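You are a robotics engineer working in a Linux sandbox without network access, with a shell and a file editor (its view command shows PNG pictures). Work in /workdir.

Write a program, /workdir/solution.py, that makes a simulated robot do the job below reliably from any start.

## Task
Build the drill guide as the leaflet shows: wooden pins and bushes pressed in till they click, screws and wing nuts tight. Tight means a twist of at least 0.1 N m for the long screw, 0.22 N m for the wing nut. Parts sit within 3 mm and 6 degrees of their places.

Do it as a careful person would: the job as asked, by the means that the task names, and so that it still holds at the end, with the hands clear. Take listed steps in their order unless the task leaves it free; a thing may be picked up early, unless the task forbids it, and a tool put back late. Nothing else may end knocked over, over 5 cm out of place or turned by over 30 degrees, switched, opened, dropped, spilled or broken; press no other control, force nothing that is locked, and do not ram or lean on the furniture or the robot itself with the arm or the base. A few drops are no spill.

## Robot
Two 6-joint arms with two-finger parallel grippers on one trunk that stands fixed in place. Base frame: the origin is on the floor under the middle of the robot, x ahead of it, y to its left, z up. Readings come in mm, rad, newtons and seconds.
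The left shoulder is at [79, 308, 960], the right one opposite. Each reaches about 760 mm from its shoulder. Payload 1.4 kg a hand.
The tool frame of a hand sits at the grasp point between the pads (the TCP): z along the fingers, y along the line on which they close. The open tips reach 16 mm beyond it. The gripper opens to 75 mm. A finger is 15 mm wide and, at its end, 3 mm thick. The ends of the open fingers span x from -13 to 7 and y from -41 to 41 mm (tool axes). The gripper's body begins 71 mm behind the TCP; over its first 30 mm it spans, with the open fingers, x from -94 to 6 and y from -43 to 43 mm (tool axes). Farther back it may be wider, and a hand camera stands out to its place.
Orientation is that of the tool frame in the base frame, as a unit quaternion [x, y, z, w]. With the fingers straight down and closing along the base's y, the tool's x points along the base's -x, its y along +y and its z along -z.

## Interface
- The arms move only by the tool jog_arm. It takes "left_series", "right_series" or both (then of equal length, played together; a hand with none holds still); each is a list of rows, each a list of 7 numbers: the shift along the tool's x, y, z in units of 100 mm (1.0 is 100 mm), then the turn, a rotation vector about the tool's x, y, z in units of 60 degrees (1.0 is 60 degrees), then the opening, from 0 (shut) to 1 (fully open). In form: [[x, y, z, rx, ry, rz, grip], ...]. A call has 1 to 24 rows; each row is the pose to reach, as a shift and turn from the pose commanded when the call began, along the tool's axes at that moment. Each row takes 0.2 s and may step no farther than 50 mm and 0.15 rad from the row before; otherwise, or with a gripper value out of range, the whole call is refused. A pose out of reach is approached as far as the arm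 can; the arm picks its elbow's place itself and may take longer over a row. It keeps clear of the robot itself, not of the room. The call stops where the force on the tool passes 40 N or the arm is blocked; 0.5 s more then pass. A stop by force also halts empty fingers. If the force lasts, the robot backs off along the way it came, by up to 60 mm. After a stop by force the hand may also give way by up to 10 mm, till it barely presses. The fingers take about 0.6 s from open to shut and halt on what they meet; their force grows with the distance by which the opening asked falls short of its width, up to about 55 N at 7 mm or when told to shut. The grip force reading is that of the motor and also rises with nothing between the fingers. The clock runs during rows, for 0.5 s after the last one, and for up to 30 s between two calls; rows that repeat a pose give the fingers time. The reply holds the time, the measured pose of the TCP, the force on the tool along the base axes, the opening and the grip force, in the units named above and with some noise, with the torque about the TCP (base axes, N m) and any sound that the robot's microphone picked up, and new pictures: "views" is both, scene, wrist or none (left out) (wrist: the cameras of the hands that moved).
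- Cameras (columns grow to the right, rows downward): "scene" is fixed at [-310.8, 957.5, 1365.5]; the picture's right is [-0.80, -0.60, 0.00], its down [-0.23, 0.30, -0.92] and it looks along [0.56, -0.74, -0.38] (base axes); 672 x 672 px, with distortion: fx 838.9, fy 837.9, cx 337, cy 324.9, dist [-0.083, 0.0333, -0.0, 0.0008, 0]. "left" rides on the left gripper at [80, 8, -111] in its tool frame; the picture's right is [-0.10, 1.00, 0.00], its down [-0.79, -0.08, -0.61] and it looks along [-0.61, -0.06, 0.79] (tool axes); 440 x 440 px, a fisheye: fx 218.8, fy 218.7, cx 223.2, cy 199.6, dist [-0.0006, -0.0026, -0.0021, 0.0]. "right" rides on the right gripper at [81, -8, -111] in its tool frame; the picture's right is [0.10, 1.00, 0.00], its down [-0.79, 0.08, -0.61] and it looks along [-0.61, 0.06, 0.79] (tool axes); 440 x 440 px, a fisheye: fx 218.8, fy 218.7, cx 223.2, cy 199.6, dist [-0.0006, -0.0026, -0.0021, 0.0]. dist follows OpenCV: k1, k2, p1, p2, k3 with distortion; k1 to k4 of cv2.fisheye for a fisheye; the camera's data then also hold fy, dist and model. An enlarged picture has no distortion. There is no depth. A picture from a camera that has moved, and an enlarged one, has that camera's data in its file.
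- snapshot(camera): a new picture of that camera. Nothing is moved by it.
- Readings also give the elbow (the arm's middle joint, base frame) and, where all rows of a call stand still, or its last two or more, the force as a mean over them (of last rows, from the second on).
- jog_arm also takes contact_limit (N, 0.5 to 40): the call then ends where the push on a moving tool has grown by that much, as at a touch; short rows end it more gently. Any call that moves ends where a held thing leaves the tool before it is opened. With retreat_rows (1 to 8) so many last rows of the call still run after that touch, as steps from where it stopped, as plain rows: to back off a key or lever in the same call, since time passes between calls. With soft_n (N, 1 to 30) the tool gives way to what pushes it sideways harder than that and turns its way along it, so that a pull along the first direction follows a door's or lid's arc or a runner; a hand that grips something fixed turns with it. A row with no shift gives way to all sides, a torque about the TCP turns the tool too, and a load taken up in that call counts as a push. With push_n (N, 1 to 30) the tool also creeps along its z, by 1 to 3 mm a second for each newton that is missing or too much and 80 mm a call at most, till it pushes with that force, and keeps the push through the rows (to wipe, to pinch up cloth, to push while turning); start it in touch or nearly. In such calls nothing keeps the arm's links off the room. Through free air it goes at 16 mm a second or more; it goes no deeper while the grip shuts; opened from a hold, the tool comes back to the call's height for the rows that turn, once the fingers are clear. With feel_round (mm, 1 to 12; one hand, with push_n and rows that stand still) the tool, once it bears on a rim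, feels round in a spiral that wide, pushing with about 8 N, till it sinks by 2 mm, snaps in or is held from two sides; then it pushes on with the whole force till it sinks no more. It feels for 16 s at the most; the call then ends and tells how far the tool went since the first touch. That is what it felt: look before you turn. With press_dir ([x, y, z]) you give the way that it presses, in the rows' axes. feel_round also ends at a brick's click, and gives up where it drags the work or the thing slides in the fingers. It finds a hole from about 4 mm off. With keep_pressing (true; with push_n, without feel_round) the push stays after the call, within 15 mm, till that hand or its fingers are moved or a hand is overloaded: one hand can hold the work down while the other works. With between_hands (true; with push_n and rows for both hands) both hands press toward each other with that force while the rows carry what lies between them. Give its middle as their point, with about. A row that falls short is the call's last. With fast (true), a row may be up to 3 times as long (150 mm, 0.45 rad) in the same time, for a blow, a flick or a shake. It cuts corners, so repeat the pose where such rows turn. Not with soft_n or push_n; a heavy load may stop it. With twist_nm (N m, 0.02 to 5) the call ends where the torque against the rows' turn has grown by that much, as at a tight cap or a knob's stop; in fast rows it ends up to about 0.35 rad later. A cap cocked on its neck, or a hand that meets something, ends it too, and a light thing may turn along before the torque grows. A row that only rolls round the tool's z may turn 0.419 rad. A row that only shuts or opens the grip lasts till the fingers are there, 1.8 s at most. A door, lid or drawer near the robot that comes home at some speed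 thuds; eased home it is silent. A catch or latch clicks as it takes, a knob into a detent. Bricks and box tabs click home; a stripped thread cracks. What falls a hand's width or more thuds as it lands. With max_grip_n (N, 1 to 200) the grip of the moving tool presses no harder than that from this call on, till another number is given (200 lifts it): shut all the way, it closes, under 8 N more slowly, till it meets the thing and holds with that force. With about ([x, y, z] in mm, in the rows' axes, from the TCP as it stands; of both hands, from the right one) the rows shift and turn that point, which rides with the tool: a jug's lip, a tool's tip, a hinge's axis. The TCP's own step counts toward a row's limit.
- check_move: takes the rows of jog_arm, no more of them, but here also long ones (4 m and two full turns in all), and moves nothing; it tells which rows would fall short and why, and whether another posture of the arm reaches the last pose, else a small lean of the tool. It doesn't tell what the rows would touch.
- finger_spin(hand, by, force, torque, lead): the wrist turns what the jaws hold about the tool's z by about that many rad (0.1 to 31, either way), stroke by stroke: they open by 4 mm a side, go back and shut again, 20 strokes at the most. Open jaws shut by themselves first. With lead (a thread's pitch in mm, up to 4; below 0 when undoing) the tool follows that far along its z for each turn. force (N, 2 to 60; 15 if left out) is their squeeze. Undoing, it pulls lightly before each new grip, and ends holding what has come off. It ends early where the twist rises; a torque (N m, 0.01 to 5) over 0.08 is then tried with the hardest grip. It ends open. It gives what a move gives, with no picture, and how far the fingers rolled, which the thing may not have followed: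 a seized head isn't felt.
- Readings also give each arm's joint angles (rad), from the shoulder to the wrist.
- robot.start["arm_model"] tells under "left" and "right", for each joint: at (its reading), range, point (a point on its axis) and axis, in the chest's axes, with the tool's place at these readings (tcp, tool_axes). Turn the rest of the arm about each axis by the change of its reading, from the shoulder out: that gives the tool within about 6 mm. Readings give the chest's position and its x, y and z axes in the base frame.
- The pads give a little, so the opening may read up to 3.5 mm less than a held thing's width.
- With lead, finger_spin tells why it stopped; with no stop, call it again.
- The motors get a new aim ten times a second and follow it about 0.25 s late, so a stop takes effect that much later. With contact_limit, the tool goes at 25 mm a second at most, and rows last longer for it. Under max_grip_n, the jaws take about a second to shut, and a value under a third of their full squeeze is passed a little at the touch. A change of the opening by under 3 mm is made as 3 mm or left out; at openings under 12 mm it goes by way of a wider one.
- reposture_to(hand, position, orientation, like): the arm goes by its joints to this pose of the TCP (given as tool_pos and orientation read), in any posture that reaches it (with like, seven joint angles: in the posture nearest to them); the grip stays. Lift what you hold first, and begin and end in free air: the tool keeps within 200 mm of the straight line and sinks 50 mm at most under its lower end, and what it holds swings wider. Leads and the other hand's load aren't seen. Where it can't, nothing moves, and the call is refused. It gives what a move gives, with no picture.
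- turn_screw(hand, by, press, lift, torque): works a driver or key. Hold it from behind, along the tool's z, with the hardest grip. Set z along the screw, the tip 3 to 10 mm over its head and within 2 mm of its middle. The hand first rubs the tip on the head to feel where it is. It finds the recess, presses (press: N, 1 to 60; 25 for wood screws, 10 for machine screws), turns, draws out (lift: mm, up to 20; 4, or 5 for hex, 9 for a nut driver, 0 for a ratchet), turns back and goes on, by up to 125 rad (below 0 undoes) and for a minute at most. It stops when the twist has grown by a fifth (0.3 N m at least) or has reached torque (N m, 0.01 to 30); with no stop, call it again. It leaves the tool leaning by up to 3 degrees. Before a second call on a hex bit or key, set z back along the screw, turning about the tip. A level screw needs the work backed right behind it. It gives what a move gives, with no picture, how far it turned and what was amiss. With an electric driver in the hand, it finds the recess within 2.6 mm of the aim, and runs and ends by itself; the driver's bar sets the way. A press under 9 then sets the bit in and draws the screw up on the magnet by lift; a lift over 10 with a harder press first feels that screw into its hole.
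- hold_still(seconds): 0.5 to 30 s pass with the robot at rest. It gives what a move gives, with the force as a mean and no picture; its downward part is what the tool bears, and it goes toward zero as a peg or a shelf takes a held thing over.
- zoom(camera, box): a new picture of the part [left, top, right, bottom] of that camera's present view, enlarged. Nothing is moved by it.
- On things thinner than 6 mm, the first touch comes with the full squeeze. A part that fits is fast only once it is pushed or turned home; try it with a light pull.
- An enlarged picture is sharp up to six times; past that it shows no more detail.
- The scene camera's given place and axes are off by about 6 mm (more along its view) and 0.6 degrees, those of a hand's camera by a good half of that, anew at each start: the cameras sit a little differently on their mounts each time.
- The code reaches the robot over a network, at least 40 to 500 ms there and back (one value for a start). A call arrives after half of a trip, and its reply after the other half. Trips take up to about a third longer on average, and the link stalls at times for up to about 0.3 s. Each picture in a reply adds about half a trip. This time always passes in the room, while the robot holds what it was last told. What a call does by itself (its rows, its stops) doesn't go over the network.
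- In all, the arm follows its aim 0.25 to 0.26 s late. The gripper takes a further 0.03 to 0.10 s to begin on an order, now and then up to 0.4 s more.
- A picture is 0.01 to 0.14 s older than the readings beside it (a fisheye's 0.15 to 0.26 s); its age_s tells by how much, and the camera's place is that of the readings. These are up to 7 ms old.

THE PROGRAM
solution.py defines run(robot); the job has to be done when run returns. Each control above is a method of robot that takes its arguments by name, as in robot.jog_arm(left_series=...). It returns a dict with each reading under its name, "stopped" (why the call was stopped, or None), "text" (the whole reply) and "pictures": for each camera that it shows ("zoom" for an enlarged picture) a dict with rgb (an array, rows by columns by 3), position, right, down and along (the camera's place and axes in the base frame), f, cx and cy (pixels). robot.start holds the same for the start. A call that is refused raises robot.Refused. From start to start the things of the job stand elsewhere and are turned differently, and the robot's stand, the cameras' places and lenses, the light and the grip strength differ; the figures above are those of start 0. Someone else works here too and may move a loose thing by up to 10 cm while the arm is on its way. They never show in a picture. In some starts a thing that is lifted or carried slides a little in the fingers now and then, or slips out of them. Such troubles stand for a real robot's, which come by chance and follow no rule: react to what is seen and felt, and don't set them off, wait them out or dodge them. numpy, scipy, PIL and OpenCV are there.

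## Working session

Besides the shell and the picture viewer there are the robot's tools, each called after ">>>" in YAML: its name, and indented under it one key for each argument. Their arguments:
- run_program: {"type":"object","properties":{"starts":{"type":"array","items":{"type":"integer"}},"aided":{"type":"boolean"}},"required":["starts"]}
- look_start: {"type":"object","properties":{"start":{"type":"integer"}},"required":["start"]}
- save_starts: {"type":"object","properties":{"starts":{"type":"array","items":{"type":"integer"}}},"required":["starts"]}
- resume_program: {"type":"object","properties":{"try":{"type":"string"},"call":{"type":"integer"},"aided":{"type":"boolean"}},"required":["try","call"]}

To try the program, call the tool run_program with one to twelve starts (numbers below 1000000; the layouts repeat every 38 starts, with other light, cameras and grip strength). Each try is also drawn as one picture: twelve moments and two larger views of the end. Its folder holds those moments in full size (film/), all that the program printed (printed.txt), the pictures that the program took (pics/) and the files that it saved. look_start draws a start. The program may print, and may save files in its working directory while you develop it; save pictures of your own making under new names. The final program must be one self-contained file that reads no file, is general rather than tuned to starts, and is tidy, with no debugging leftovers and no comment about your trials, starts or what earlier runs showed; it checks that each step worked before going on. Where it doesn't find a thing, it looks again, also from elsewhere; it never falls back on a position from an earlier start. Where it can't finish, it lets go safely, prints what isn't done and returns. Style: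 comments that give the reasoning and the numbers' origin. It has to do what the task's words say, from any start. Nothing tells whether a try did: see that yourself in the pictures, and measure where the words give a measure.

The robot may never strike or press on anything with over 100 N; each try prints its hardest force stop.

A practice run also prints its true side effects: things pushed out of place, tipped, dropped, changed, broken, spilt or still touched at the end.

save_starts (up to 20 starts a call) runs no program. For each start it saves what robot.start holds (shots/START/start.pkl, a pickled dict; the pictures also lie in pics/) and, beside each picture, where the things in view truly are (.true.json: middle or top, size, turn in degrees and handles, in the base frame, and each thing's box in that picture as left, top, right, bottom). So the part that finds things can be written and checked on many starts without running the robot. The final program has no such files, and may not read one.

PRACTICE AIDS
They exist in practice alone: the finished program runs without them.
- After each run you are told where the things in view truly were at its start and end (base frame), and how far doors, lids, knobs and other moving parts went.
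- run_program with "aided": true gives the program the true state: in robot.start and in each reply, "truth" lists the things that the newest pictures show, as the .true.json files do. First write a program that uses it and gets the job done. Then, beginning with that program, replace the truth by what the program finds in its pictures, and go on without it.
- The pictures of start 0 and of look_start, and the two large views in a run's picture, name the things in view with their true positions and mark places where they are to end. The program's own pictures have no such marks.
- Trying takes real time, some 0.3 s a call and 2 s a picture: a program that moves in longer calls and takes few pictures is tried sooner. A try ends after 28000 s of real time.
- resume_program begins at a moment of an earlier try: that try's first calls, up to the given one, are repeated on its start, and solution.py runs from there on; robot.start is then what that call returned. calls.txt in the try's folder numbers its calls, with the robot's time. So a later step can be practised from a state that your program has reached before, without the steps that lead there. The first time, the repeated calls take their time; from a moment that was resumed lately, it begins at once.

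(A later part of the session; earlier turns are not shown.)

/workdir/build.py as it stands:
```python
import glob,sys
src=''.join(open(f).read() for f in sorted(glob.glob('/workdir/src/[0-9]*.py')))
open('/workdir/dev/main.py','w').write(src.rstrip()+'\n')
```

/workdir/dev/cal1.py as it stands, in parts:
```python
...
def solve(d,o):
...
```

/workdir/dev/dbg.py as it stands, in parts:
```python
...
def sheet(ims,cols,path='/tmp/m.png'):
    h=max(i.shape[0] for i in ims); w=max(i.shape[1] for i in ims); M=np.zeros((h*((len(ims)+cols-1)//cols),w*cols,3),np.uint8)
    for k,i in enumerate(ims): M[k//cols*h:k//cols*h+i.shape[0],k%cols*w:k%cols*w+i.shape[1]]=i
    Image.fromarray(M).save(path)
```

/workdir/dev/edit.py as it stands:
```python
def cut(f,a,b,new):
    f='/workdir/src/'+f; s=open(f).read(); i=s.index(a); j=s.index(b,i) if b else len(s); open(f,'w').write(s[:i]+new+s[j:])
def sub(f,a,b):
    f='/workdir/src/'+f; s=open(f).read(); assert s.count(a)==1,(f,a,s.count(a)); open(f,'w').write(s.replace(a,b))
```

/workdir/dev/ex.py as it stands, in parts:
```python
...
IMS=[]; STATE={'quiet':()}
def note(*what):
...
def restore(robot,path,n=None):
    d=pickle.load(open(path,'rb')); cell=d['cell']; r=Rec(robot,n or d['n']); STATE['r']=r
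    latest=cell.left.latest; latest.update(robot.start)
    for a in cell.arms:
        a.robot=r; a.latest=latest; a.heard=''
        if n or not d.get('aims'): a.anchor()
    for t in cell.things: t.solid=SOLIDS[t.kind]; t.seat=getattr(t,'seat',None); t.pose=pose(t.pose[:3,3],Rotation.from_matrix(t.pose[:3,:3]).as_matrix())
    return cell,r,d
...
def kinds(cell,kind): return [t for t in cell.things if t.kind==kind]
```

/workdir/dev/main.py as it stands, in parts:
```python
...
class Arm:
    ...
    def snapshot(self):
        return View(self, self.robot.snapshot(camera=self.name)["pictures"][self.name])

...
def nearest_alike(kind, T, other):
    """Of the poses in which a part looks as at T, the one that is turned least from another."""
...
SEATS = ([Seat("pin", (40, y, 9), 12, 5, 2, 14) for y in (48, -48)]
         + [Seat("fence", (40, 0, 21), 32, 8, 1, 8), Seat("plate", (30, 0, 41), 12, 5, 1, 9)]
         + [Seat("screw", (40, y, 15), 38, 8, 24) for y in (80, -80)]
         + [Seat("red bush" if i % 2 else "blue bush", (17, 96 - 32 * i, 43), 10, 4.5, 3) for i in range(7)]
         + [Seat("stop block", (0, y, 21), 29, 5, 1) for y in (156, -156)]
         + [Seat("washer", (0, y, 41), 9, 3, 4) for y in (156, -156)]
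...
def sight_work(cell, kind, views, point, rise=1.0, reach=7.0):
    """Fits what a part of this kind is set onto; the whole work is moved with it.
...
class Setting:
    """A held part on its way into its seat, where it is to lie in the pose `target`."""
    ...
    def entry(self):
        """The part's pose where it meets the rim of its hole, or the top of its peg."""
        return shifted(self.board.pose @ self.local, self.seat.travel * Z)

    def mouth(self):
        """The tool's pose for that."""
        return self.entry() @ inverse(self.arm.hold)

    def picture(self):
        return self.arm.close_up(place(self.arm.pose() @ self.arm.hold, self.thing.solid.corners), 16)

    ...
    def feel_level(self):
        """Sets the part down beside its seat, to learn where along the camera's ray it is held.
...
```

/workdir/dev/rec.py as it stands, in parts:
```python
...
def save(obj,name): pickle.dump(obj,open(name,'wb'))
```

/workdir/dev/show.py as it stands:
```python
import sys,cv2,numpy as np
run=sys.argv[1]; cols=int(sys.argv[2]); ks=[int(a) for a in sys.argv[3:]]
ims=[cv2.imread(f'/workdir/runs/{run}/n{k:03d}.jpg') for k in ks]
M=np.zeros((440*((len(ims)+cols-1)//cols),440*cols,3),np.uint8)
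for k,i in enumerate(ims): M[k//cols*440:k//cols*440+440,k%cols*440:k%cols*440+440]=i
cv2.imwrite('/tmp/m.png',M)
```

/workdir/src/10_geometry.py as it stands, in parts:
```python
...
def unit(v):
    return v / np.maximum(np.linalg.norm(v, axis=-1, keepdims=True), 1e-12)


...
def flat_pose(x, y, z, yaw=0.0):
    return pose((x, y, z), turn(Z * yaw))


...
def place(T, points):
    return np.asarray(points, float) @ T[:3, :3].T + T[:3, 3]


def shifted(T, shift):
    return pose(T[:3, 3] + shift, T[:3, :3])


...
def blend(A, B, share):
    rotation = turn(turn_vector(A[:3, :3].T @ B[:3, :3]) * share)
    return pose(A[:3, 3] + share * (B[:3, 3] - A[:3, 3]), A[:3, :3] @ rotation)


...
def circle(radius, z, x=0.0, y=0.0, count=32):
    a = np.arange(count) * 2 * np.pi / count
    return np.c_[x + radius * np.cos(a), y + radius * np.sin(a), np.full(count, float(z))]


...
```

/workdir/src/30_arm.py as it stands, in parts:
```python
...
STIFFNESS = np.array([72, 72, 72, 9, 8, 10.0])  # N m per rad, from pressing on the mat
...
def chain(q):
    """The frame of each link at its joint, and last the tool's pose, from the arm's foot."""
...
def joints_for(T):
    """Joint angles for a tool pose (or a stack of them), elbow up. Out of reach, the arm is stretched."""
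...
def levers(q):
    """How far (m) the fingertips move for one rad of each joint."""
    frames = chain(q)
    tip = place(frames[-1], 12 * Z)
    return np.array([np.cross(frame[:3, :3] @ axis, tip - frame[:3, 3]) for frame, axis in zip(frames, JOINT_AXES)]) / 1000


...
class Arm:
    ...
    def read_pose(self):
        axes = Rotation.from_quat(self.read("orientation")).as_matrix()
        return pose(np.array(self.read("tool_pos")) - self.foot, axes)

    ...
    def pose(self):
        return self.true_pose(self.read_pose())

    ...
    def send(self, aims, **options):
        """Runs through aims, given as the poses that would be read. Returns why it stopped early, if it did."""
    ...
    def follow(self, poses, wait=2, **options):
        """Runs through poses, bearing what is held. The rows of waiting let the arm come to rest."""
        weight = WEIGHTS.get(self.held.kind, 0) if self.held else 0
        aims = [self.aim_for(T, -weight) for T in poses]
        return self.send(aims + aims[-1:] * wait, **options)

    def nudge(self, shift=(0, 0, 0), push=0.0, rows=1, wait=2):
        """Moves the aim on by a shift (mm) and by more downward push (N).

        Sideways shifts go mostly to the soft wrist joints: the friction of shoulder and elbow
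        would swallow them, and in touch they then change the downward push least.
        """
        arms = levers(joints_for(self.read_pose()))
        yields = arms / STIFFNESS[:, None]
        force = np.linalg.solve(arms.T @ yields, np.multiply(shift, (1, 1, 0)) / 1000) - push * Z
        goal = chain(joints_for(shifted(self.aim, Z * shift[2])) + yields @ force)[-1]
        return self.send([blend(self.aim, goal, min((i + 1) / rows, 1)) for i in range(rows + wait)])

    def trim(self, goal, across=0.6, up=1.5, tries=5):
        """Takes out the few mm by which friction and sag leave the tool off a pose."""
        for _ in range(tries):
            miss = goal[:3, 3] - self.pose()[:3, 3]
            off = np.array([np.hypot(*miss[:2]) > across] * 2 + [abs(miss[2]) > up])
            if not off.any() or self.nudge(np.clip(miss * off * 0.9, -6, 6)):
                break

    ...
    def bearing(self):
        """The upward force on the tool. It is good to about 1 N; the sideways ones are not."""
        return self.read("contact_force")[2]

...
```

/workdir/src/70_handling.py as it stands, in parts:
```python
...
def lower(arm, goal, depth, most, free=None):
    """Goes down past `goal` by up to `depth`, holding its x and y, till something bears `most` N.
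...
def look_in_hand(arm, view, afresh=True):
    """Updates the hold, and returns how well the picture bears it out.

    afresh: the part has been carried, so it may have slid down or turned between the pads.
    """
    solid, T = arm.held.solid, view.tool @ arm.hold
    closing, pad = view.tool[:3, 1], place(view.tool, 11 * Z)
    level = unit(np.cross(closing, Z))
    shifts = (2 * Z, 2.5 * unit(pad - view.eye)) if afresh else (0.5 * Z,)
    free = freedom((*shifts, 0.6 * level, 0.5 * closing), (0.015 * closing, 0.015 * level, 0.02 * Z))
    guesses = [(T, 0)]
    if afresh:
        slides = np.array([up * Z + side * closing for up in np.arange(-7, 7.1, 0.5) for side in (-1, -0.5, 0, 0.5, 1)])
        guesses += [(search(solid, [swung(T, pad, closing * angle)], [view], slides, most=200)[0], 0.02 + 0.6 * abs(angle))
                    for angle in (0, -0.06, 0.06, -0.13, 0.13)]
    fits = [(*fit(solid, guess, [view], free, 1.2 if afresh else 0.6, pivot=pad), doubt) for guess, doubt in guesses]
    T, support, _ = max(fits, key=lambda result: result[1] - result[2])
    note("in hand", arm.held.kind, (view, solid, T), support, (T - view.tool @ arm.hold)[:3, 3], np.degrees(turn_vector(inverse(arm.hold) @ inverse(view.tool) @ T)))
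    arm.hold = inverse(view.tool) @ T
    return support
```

>>> resume_program:
  try: "runs/041_start1"
  call: 499

```text
start 1: the program ran to its end; ended at 777 s after 83 calls; force stops 0; side effects: jig screw2 is still touched; jig plate is still touched; picture: runs/042_start1/film.png
truly, at the start (base frame, mm): guide fence middle [355.0, -112.0, 752.0], turned -90.0 degrees; bush plate middle [285.0, -112.0, 748.0], turned -90.0 degrees; stop block middle [263.0, -304.0, 752.0], turned 74.0 degrees; wide washer middle [375.0, -362.0, 753.0], turned -90.0 degrees; stop block middle [256.0, -367.0, 752.0], turned 109.0 degrees; wide washer middle [375.0, -422.0, 753.0], turned -90.0 degrees; index pin middle [286.0, 70.0, 762.0], turned 119.0 degrees; blue drill bush middle [235.0, 220.0, 752.0], turned -147.0 degrees; red drill bush middle [265.0, 158.0, 752.0], turned 107.0 degrees; blue drill bush middle [332.0, 207.0, 753.0], turned -84.0 degrees; red drill bush middle [465.0, 236.0, 752.0], turned 31.0 degrees; blue drill bush middle [237.0, 305.0, 752.0], turned 131.0 degrees; red drill bush middle [379.0, 158.0, 752.0], turned 106.0 degrees; blue drill bush middle [230.0, 162.0, 752.0], turned 78.0 degrees; locating pin middle [425.0, 288.0, 764.0], turned -90.0 degrees; long screw middle [260.0, 34.0, 746.0], turned -19.0 degrees
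truly, at the end (base frame, mm): guide fence middle [510.0, -112.0, 773.0], turned -90.0 degrees; bush plate middle [499.0, -112.0, 790.0], turned -90.0 degrees; stop block middle [263.0, -304.0, 752.0], turned 74.0 degrees; wide washer middle [375.0, -362.0, 753.0], turned -90.0 degrees; stop block middle [256.0, -367.0, 752.0], turned 109.0 degrees; wide washer middle [375.0, -422.0, 753.0], turned -90.0 degrees; index pin middle [293.0, 93.0, 750.0], turned 150.0 degrees; blue drill bush middle [235.0, 220.0, 752.0], turned -147.0 degrees; red drill bush middle [265.0, 158.0, 752.0], turned 107.0 degrees; blue drill bush middle [335.0, 208.0, 751.0], turned -90.0 degrees; red drill bush middle [465.0, 236.0, 752.0], turned 31.0 degrees; blue drill bush middle [237.0, 305.0, 752.0], turned 131.0 degrees; red drill bush middle [379.0, 158.0, 752.0], turned 106.0 degrees; blue drill bush middle [230.0, 162.0, 752.0], turned 78.0 degrees; locating pin middle [510.0, -160.0, 773.0], turned 3.0 degrees; long screw middle [510.0, -32.0, 783.0], turned -90.0 degrees
[503] in hand screw 0.93 [ 0.4 -0.   0.9] [-1.1  0.8  0. ] #0
[503] work screw 0.77 [-0.9 -1.8 -0.5] -0.10 #1
[509] felt 1.84 3.00
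[511] in hand screw 0.93 [ 0.1  0.1 -1.1] [-0.3 -0.2 -0. ] #2
[511] work screw 0.97 [-0.7  1.6  0.1] -0.35 #3
[517] hop [-0.4 -0.3 -4.7] 3.75
[519] pushed [-1.5  1.1 -6.6] 4.85 #4
[521] in hand screw 0.94 [-0.2  0.2 -0.4] [ 0.  -0.5 -0. ] #5
[521] work screw 0.95 [-0.6 -0.8  0.1] -0.80 #6
[527] hop [-0.3  0.1 -4.6] 3.84
[530] pushed [-1.1  1.3 -6.2] 4.45 #7
[532] in hand screw 0.93 [ 0.5  0.  -0.1] [-0.6  0.2  0.1] #8
[532] work screw 0.97 [-0.2  0.3  0.1] -0.78 #9
[541] hop [ 1.1  0.9 -2.1] 1.55
[544] pushed [ 0.9  1.  -3.6] 2.01 #10
[546] in hand screw 0.93 [-0.3  0.4  0. ] [ 0.  -0.7  0. ] #11
[546] work screw 0.97 [ 0.1 -0.4  0.1] -0.86 #12
[552] hop [-0.5  0.3 -2.7] 1.95
[556] pushed [-1.9  2.  -6.6] 5.03 #13
[558] in hand screw 0.93 [ 0.  -0.1  0. ] [0.  0.1 0. ] #14
[558] work screw 0.91 [-0.3  0.2  0.2] -0.87 #15
[567] hop [ 0.2 -0.1 -2.6] 1.83
[570] pushed [-0.4  0.6 -5.3] 3.23 #16
[572] in hand screw 0.92 [-0.1  0.2  0. ] [ 0.3 -0.4  0.2] #17
[572] work screw 0.80 [-0.3 -0.2 -0. ] -0.79 #18
[580] hop [-0.  -0.  -3.2] 2.44
[582] pushed [-0.7  0.4 -4.4] 2.74 #19
```

```bash
cd /workdir/runs/042_start1 && python /workdir/dev/show.py 042_start1 4 0 3 4 6 7 10 13 19; awk '$1>=504 && $1<=530' log.txt | grep -v NOTE | sed 's/{.*} ->//; s/{"right.*//' | cut -c1-150
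```

```text
504 jog_arm r n=5 [-6.7, 2.0, 9.2, -0.9, -0.8, -0.7, 0.0]  t=700.7 p=[500.5, -183.6, 827.7] F=[-3.2, -3.0, 1.3] T=[0.02, -0.05, -0.02] w=3.0/54.6 
505 jog_arm r n=2 [-1.3, 0.2, 2.9, -0.1, 0.1, 0.1, 0.0]  t=701.8 p=[501.3, -184.5, 825.9] F=[-0.1, -0.6, 0.0] T=[-0.01, 0.03, -0.05] w=3.0/55.3 
506 jog_arm r n=2 [-1.8, 0.4, 2.4, -0.1, 0.0, -0.0, 0.0]  t=702.8 p=[500.5, -185.1, 823.0] F=[-2.1, -1.8, 1.3] T=[-0.04, 0.01, 0.01] w=3.0/55.3 
507 jog_arm r n=2 [-1.9, -0.2, 2.3, 0.1, 0.0, 0.1, 0.0]  t=703.8 p=[500.8, -184.9, 821.4] F=[-0.7, -0.7, 2.0] T=[0.1, 0.0, 0.09] w=3.0/54.8 
508 jog_arm r n=2 [-1.9, 0.0, 2.3, 0.0, 0.0, 0.0, 0.0]  t=704.9 p=[500.9, -184.9, 821.0] F=[-1.4, -0.5, 2.8] T=[0.26, 0.09, 0.13] w=3.0/55.1 
509 jog_arm r n=2 [-1.9, 0.1, 2.3, -0.0, 0.0, 0.0, 0.0]  t=705.9 p=[500.9, -185.2, 820.9] F=[-2.6, -0.5, 4.3] T=[0.31, 0.17, 0.12] w=3.0/54.8 
510 jog_arm r n=4 [3.3, -1.5, -14.8, 0.1, -0.2, -0.2, 0.0]  t=707.4 p=[499.5, -180.9, 824.5] F=[-0.1, -1.9, 1.3] T=[-0.01, 0.0, 0.04] w=3.0/55.1 
511 zoom r
512 jog_arm r n=3 [-2.0, -0.4, -1.9, 0.2, -0.3, -0.2, 0.0]  t=708.9 p=[498.7, -177.7, 824.0] F=[2.2, 0.6, 0.5] T=[-0.02, 0.0, -0.02] w=3.0/55.2 
513 jog_arm r n=2 [-2.0, 0.2, 2.2, -0.0, 0.0, -0.0, 0.0]  t=709.9 p=[498.0, -177.7, 822.9] F=[0.7, 1.9, -0.4] T=[-0.05, -0.01, -0.01] w=3.0/54.7 
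514 jog_arm r n=2 [-1.9, -0.2, 2.4, 0.1, 0.0, 0.1, 0.0]  t=711.0 p=[498.3, -177.4, 820.8] F=[-0.1, -0.7, 0.5] T=[0.14, 0.04, 0.0] w=3.0/55.0 
515 jog_arm r n=2 [-1.8, 0.1, 2.4, -0.0, 0.0, 0.0, 0.0]  t=712.0 p=[498.4, -177.4, 820.4] F=[-0.8, -0.3, 1.0] T=[0.17, 0.02, 0.09] w=3.0/54.9 
516 jog_arm r n=2 [-1.8, 0.2, 2.4, -0.0, 0.0, 0.0, 0.0]  t=713.0 p=[497.5, -176.6, 818.3] F=[-2.4, -1.6, 2.1] T=[0.24, 0.1, 0.09] w=3.0/54.7 
517 jog_arm r n=2 [-2.6, -0.0, 4.4, 0.0, 0.1, 0.1, 0.0]  t=714.0 p=[498.1, -178.1, 817.9] F=[-3.2, -1.4, 5.2] T=[0.54, 0.19, 0.21] w=3.0/54.8 
518 jog_arm r n=2 [-13.9, 5.5, 8.2, -1.2, -2.9, -0.7, 0.0]  t=715.1 p=[497.0, -176.7, 816.0] F=[-4.1, -2.9, 8.1] T=[0.67, 0.19, 0.28] w=3.0/55.1 
519 zoom r
520 jog_arm r n=4 [24.3, -4.8, -23.6, 0.7, 3.2, 0.6, 0.0]  t=716.7 p=[497.2, -178.0, 822.2] F=[-0.5, -1.8, -0.4] T=[0.0, 0.0, 0.0] w=3.0/55.4 
521 zoom r
522 jog_arm r n=3 [0.6, -0.4, 0.6, 0.1, 0.1, 0.1, 0.0]  t=718.2 p=[498.4, -178.3, 823.3] F=[-1.1, -1.2, -0.2] T=[0.04, 0.04, 0.01] w=3.0/55.0 
523 jog_arm r n=2 [-2.0, 0.3, 2.2, -0.1, 0.0, -0.0, 0.0]  t=719.2 p=[498.4, -177.7, 822.6] F=[2.1, 2.4, -0.3] T=[-0.03, 0.08, 0.02] w=3.0/55.4 
524 jog_arm r n=2 [-1.7, 0.5, 2.5, -0.1, 0.1, -0.0, 0.0]  t=720.3 p=[498.0, -178.5, 820.8] F=[0.2, 1.1, 0.6] T=[0.17, 0.06, 0.04] w=3.0/54.9 
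525 jog_arm r n=2 [-2.0, 0.1, 2.2, 0.0, 0.0, 0.0, 0.0]  t=721.3 p=[497.5, -177.7, 820.5] F=[-2.3, -2.1, 1.7] T=[0.24, 0.05, 0.09] w=3.0/55.2 
526 jog_arm r n=2 [-1.5, 0.0, 2.7, -0.0, 0.1, 0.1, 0.0]  t=722.4 p=[497.8, -178.6, 819.6] F=[-2.5, -0.9, 2.5] T=[0.2, 0.1, 0.13] w=3.0/55.6 
527 jog_arm r n=2 [-3.4, -0.0, 3.7, 0.0, 0.0, 0.0, 0.0]  t=723.4 p=[497.7, -178.5, 818.3] F=[-4.6, -2.8, 4.5] T=[0.53, 0.19, 0.21] w=3.0/54.9 
528 jog_arm r n=2 [-12.8, 4.9, 7.5, -1.1, -2.7, -0.6, 0.0]  t=724.5 p=[497.4, -178.3, 816.9] F=[-5.1, -2.7, 7.1] T=[0.6, 0.18, 0.27] w=3.0/54.4 
529 jog_arm r n=2 [-4.4, 1.7, 2.8, -0.4, -0.9, -0.2, 0.0]  t=725.5 p=[496.9, -177.3, 816.7] F=[-0.2, 0.1, 8.2] T=[0.73, 0.25, 0.28] w=3.0/54.9 
530 zoom r
```

View /tmp/m.png

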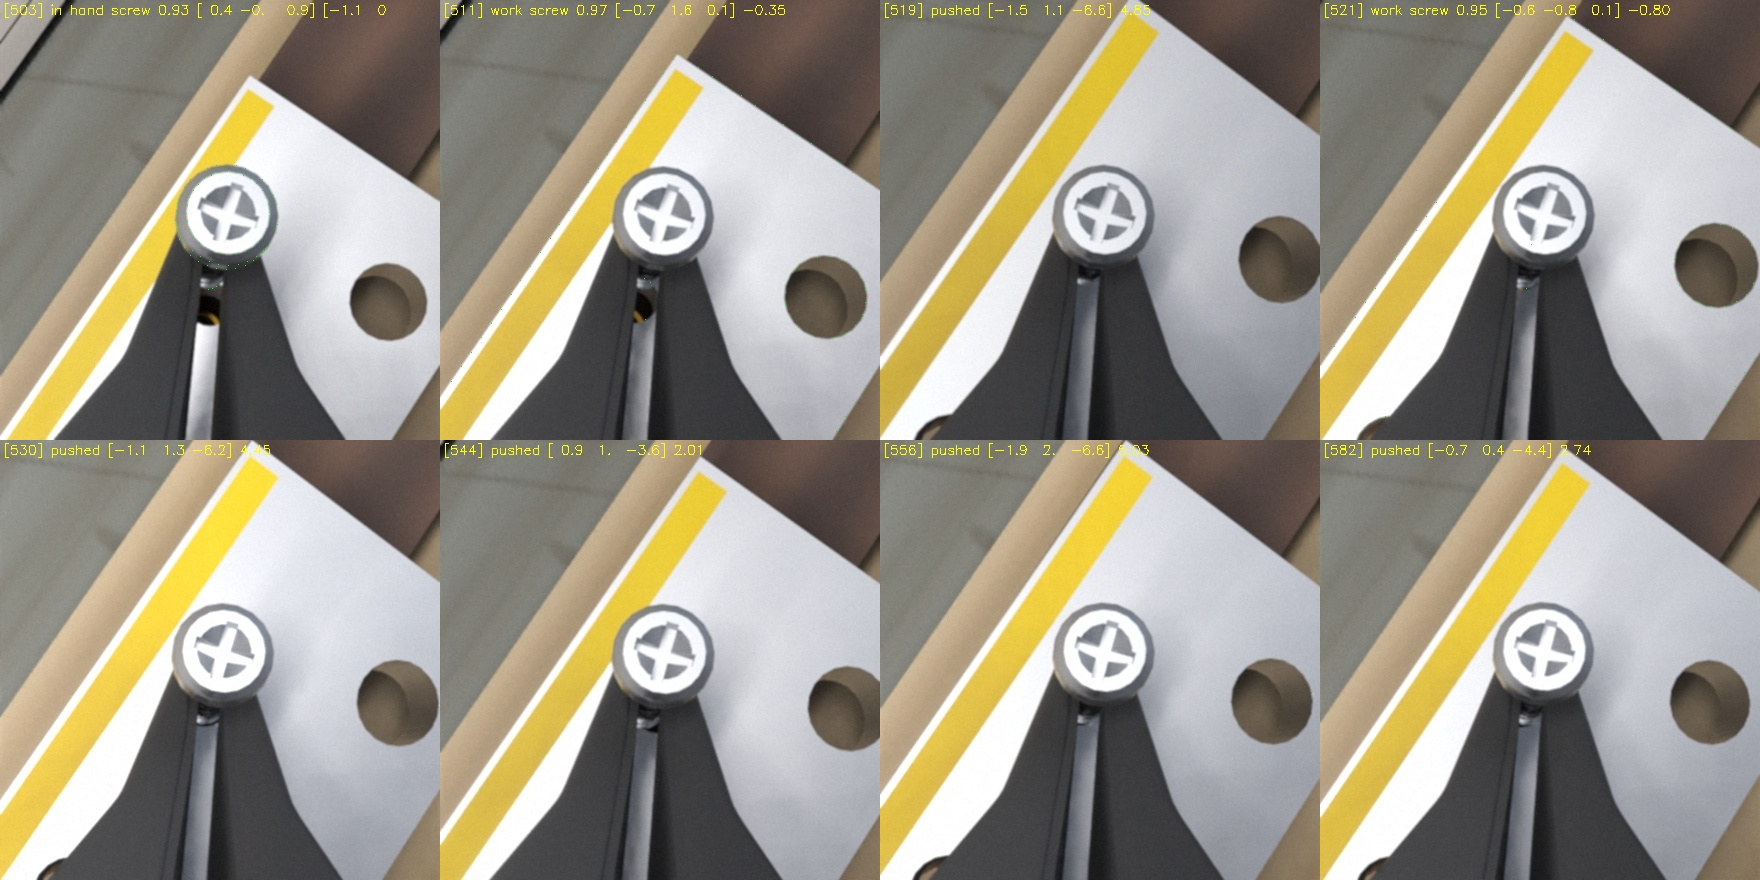

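```bash
cd /workdir && cat > solution.py <<'E'
def run(robot):
    for cam in ('right','scene'):
        r=robot.snapshot(camera=cam)
        for e in r.get('truth',[]):
            if 'screw' in e['name'] or 'plate' in e['name']: print(cam,e)
E
```

```text
(no output)
```

>>> resume_program:
  try: "runs/042_start1"
  call: 513
  aided: true

```text
start 1: the program ran to its end; ended at 710 s after 2 calls; force stops 0; side effects: jig screw2 is still touched; picture: runs/043_start1/film.png
truly, at the start (base frame, mm): guide fence middle [355.0, -112.0, 752.0], turned -90.0 degrees; bush plate middle [285.0, -112.0, 748.0], turned -90.0 degrees; stop block middle [263.0, -304.0, 752.0], turned 74.0 degrees; wide washer middle [375.0, -362.0, 753.0], turned -90.0 degrees; stop block middle [256.0, -367.0, 752.0], turned 109.0 degrees; wide washer middle [375.0, -422.0, 753.0], turned -90.0 degrees; index pin middle [286.0, 70.0, 762.0], turned 119.0 degrees; blue drill bush middle [235.0, 220.0, 752.0], turned -147.0 degrees; red drill bush middle [265.0, 158.0, 752.0], turned 107.0 degrees; blue drill bush middle [332.0, 207.0, 753.0], turned -84.0 degrees; red drill bush middle [465.0, 236.0, 752.0], turned 31.0 degrees; blue drill bush middle [237.0, 305.0, 752.0], turned 131.0 degrees; red drill bush middle [379.0, 158.0, 752.0], turned 106.0 degrees; blue drill bush middle [230.0, 162.0, 752.0], turned 78.0 degrees; locating pin middle [425.0, 288.0, 764.0], turned -90.0 degrees; long screw middle [260.0, 34.0, 746.0], turned -19.0 degrees
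truly, at the end (base frame, mm): guide fence middle [510.0, -112.0, 773.0], turned -90.0 degrees; bush plate middle [500.0, -112.0, 789.0], turned -90.0 degrees; stop block middle [263.0, -304.0, 752.0], turned 74.0 degrees; wide washer middle [375.0, -362.0, 753.0], turned -90.0 degrees; stop block middle [256.0, -367.0, 752.0], turned 109.0 degrees; wide washer middle [375.0, -422.0, 753.0], turned -90.0 degrees; index pin middle [293.0, 93.0, 750.0], turned 150.0 degrees; blue drill bush middle [235.0, 220.0, 752.0], turned -147.0 degrees; red drill bush middle [265.0, 158.0, 752.0], turned 107.0 degrees; blue drill bush middle [335.0, 208.0, 751.0], turned -90.0 degrees; red drill bush middle [465.0, 236.0, 752.0], turned 31.0 degrees; blue drill bush middle [237.0, 305.0, 752.0], turned 131.0 degrees; red drill bush middle [379.0, 158.0, 752.0], turned 106.0 degrees; blue drill bush middle [230.0, 162.0, 752.0], turned 78.0 degrees; long screw middle [510.0, -32.0, 783.0], turned -90.0 degrees; wing nut middle [477.0, -490.0, 750.0], turned 9.0 degrees
right {'name': 'bush plate', 'centre': [500.0, -112.0, 789.0], 'size': [228.0, 50.0, 12.0], 'yaw': -90.0, 'tilt': 0, 'foot_top_z': [783.0, 795.0]}
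right {'name': 'long screw', 'centre': [510.0, -32.0, 783.0], 'size': [11.0, 11.0, 42.0], 'yaw': -90.0, 'tilt': 0, 'foot_top_z': [762.0, 804.0]}
scene {'name': 'bush plate', 'centre': [500.0, -112.0, 789.0], 'size': [228.0, 50.0, 12.0], 'yaw': -90.0, 'tilt': 0, 'foot_top_z': [783.0, 795.0]}
scene {'name': 'long screw', 'centre': [510.0, -32.0, 783.0], 'size': [11.0, 11.0, 42.0], 'yaw': -90.0, 'tilt': 0, 'foot_top_z': [762.0, 804.0]}
```

```bash
cd /workdir/dev && python - <<'E'
from edit import *
cut('30_arm.py','    def nudge(','    def trim(','''    def aim_moved(self, shift, push=0.0):
        """The aim moved on by a shift (mm) and by more downward push (N).

        Sideways shifts go mostly to the soft wrist joints: the friction of shoulder and elbow
        would swallow them, and in touch they then change the downward push least.
        """
        arms = levers(joints_for(self.read_pose()))
        yields = arms / STIFFNESS[:, None]
        force = np.linalg.solve(arms.T @ yields, np.multiply(shift, (1, 1, 0)) / 1000) - push * Z
        return chain(joints_for(shifted(self.aim, Z * shift[2])) + yields @ force)[-1]

    def nudge(self, shift=(0, 0, 0), push=0.0, rows=1, wait=2):
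        goal = self.aim_moved(shift, push)
        return self.send([blend(self.aim, goal, min((i + 1) / rows, 1)) for i in range(rows + wait)])

    def wiggle(self, *radii):
        """Circles the aim round its place. In touch that is a sideways force of 1 N for 4 mm."""
        return self.send([self.aim_moved(point) for radius in radii for point in circle(radius, 0, count=6)] + [self.aim] * 2)

''')
sub('70_handling.py','''    shifts = (2 * Z, 2.5 * unit(pad - view.eye)) if afresh else (0.5 * Z,)
''','''    shifts = (2 * Z, 2.5 * unit(pad - view.eye)) if afresh else ()
''')
E
cd ..; python build.py; cat > solution.py <<'E'
import sys; sys.path.insert(0,'/workdir/dev')
from ex import *
STATE['quiet']=('lower','slide','push','in hand','work'); STATE['views']=True
def run(robot):
  try:
    cell,r,d=restore(robot,'/workdir/runs/041_start1/a5.pk'); board=kinds(cell,'board')[0]
    board.pose=flat_pose(572,-112,742,0)
    for t in cell.things:
        if t.seat: t.pose=board.pose@t.seat.local
    seat=SEATS[5]; g=d['g']; arm=g.arm; t=arm.held; target=nearest_alike('screw',board.pose@seat.local,d['target'])
    S=Setting(cell,arm,seat,target); S.feel_level()
    def st(): return np.r_[(arm.pose()-S.mouth())[:3,3],arm.bearing()-S.free]
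    for off in ((4,0),(2,0),(0,2),(-2,0),(0,-2),(1,0),(0,1),(-1,0),(0,-1),(0,0),(0,0)):
        arm.follow([shifted(S.mouth(),z*Z) for z in (0,4,7,4)])
        view=S.picture(); look_in_hand(arm,view,False); sight_work(cell,'screw',[view],S.entry()[:3,3],.1,3)
        goal=shifted(S.mouth(),(*off,0)); arm.trim(shifted(goal,4*Z),.5,5,4)
        lower(arm,goal,8,2.2,S.free); out=[st()]
        for rad in (3,6):
            if out[-1][2]>-6: arm.wiggle(rad,rad); arm.nudge(push=np.clip(3-arm.bearing()+S.free,-1,2)); out.append(st())
        note(off,*out)
  finally: sheet(IMS,6,'m.png')
E
```

```text
(no output)
```

>>> resume_program:
  try: "runs/041_start1"
  call: 499

```text
start 1: the program ran to its end; ended at 915 s after 148 calls; force stops 0; side effects: jig screw2 is still touched; jig plate is still touched; picture: runs/044_start1/film.png
truly, at the start (base frame, mm): guide fence middle [355.0, -112.0, 752.0], turned -90.0 degrees; bush plate middle [285.0, -112.0, 748.0], turned -90.0 degrees; stop block middle [263.0, -304.0, 752.0], turned 74.0 degrees; wide washer middle [375.0, -362.0, 753.0], turned -90.0 degrees; stop block middle [256.0, -367.0, 752.0], turned 109.0 degrees; wide washer middle [375.0, -422.0, 753.0], turned -90.0 degrees; index pin middle [286.0, 70.0, 762.0], turned 119.0 degrees; blue drill bush middle [235.0, 220.0, 752.0], turned -147.0 degrees; red drill bush middle [265.0, 158.0, 752.0], turned 107.0 degrees; blue drill bush middle [332.0, 207.0, 753.0], turned -84.0 degrees; red drill bush middle [465.0, 236.0, 752.0], turned 31.0 degrees; blue drill bush middle [237.0, 305.0, 752.0], turned 131.0 degrees; red drill bush middle [379.0, 158.0, 752.0], turned 106.0 degrees; blue drill bush middle [230.0, 162.0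, 752.0], turned 78.0 degrees; locating pin middle [425.0, 288.0, 764.0], turned -90.0 degrees; long screw middle [260.0, 34.0, 746.0], turned -19.0 degrees
truly, at the end (base frame, mm): guide fence middle [512.0, -112.0, 773.0], turned -90.0 degrees; bush plate middle [502.0, -111.0, 789.0], turned -90.0 degrees; stop block middle [264.0, -304.0, 752.0], turned 74.0 degrees; wide washer middle [376.0, -362.0, 753.0], turned -90.0 degrees; stop block middle [256.0, -367.0, 752.0], turned 109.0 degrees; wide washer middle [376.0, -422.0, 753.0], turned -90.0 degrees; index pin middle [293.0, 92.0, 750.0], turned 150.0 degrees; blue drill bush middle [235.0, 220.0, 752.0], turned -147.0 degrees; red drill bush middle [265.0, 158.0, 752.0], turned 107.0 degrees; blue drill bush middle [336.0, 208.0, 751.0], turned -90.0 degrees; red drill bush middle [465.0, 236.0, 752.0], turned 31.0 degrees; blue drill bush middle [237.0, 305.0, 752.0], turned 131.0 degrees; red drill bush middle [379.0, 158.0, 752.0], turned 106.0 degrees; blue drill bush middle [230.0, 162.0, 752.0], turned 78.0 degrees; locating pin middle [511.0, -160.0, 773.0], turned 4.0 degrees; long screw middle [511.0, -32.0, 783.0], turned -90.0 degrees
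[508] felt 1.42 3.20
[522] (4, 0) [ 4.8  0.9 -0.9  2.5] [ 5.7  0.1 -0.9  4.6] [ 5.4  0.4 -0.9  1.6]
[536] (2, 0) [ 2.8  0.9 -1.3  2.9] [ 3.2  0.7 -1.3  3.1] [ 3.1  0.7 -1.4  3.8]
[549] (0, 2) [-0.3  2.5 -1.5  2.5] [ 0.3  2.4 -0.7  2. ] [ 0.3  2.5 -0.3  0.5]
[563] (-2, 0) [-1.4  0.3 -1.3  3.4] [-1.9  0.7 -1.4  2.1] [-1.1  0.9 -0.2  1.7]
[575] (0, -2) [-0.5 -1.2  0.   2.3] [-1.  -1.3 -1.7  3.7] [-0.7 -1.7 -1.6  3.2]
[587] (1, 0) [-0.1 -1.  -0.1  2.3] [-0.8  0.1 -1.8  4.6] [-0.2 -0.7 -2.1  3.8]
[599] (0, 1) [-1.   0.5  1.4  2.4] [-1.9  0.7 -2.2  3.5] [-1.6  0.9 -2.7  2.6]
[612] (-1, 0) [-2.   0.2 -1.5  4.1] [-1.9  0.5 -2.1  2.6] [-2.1  0.6 -3.   3.3]
[623] (0, -1) [-1.2  0.2  0.2  4.1] [-1.2  0.1 -0.   3.3] [-1.7 -0.4 -2.1  3. ]
[634] (0, 0) [-1.8 -0.4  0.1  2.9] [-1.3  0.  -0.1  2.9] [-1.7 -0.3 -0.8  2.8]
[647] (0, 0) [-1.3 -0.4 -0.6  3.5] [-1.8 -0.2 -2.2  3.5] [-1.6 -0.3 -3.   3.9]
```

```bash
cd /workdir/runs/044_start1 && ls film; python -c "
from PIL import Image
im=Image.open('film.png'); print(im.size); w,h=im.size; im.crop((0,h-int(w/2),w,h)).save('/tmp/m.png')"
```

```text
00_687s.png
01_724s.png
02_724s.png
03_764s.png
04_764s.png
05_806s.png
06_806s.png
07_850s.png
08_850s.png
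09_895s.png
10_895s.png
11_915s.png
(1280, 1000)
```

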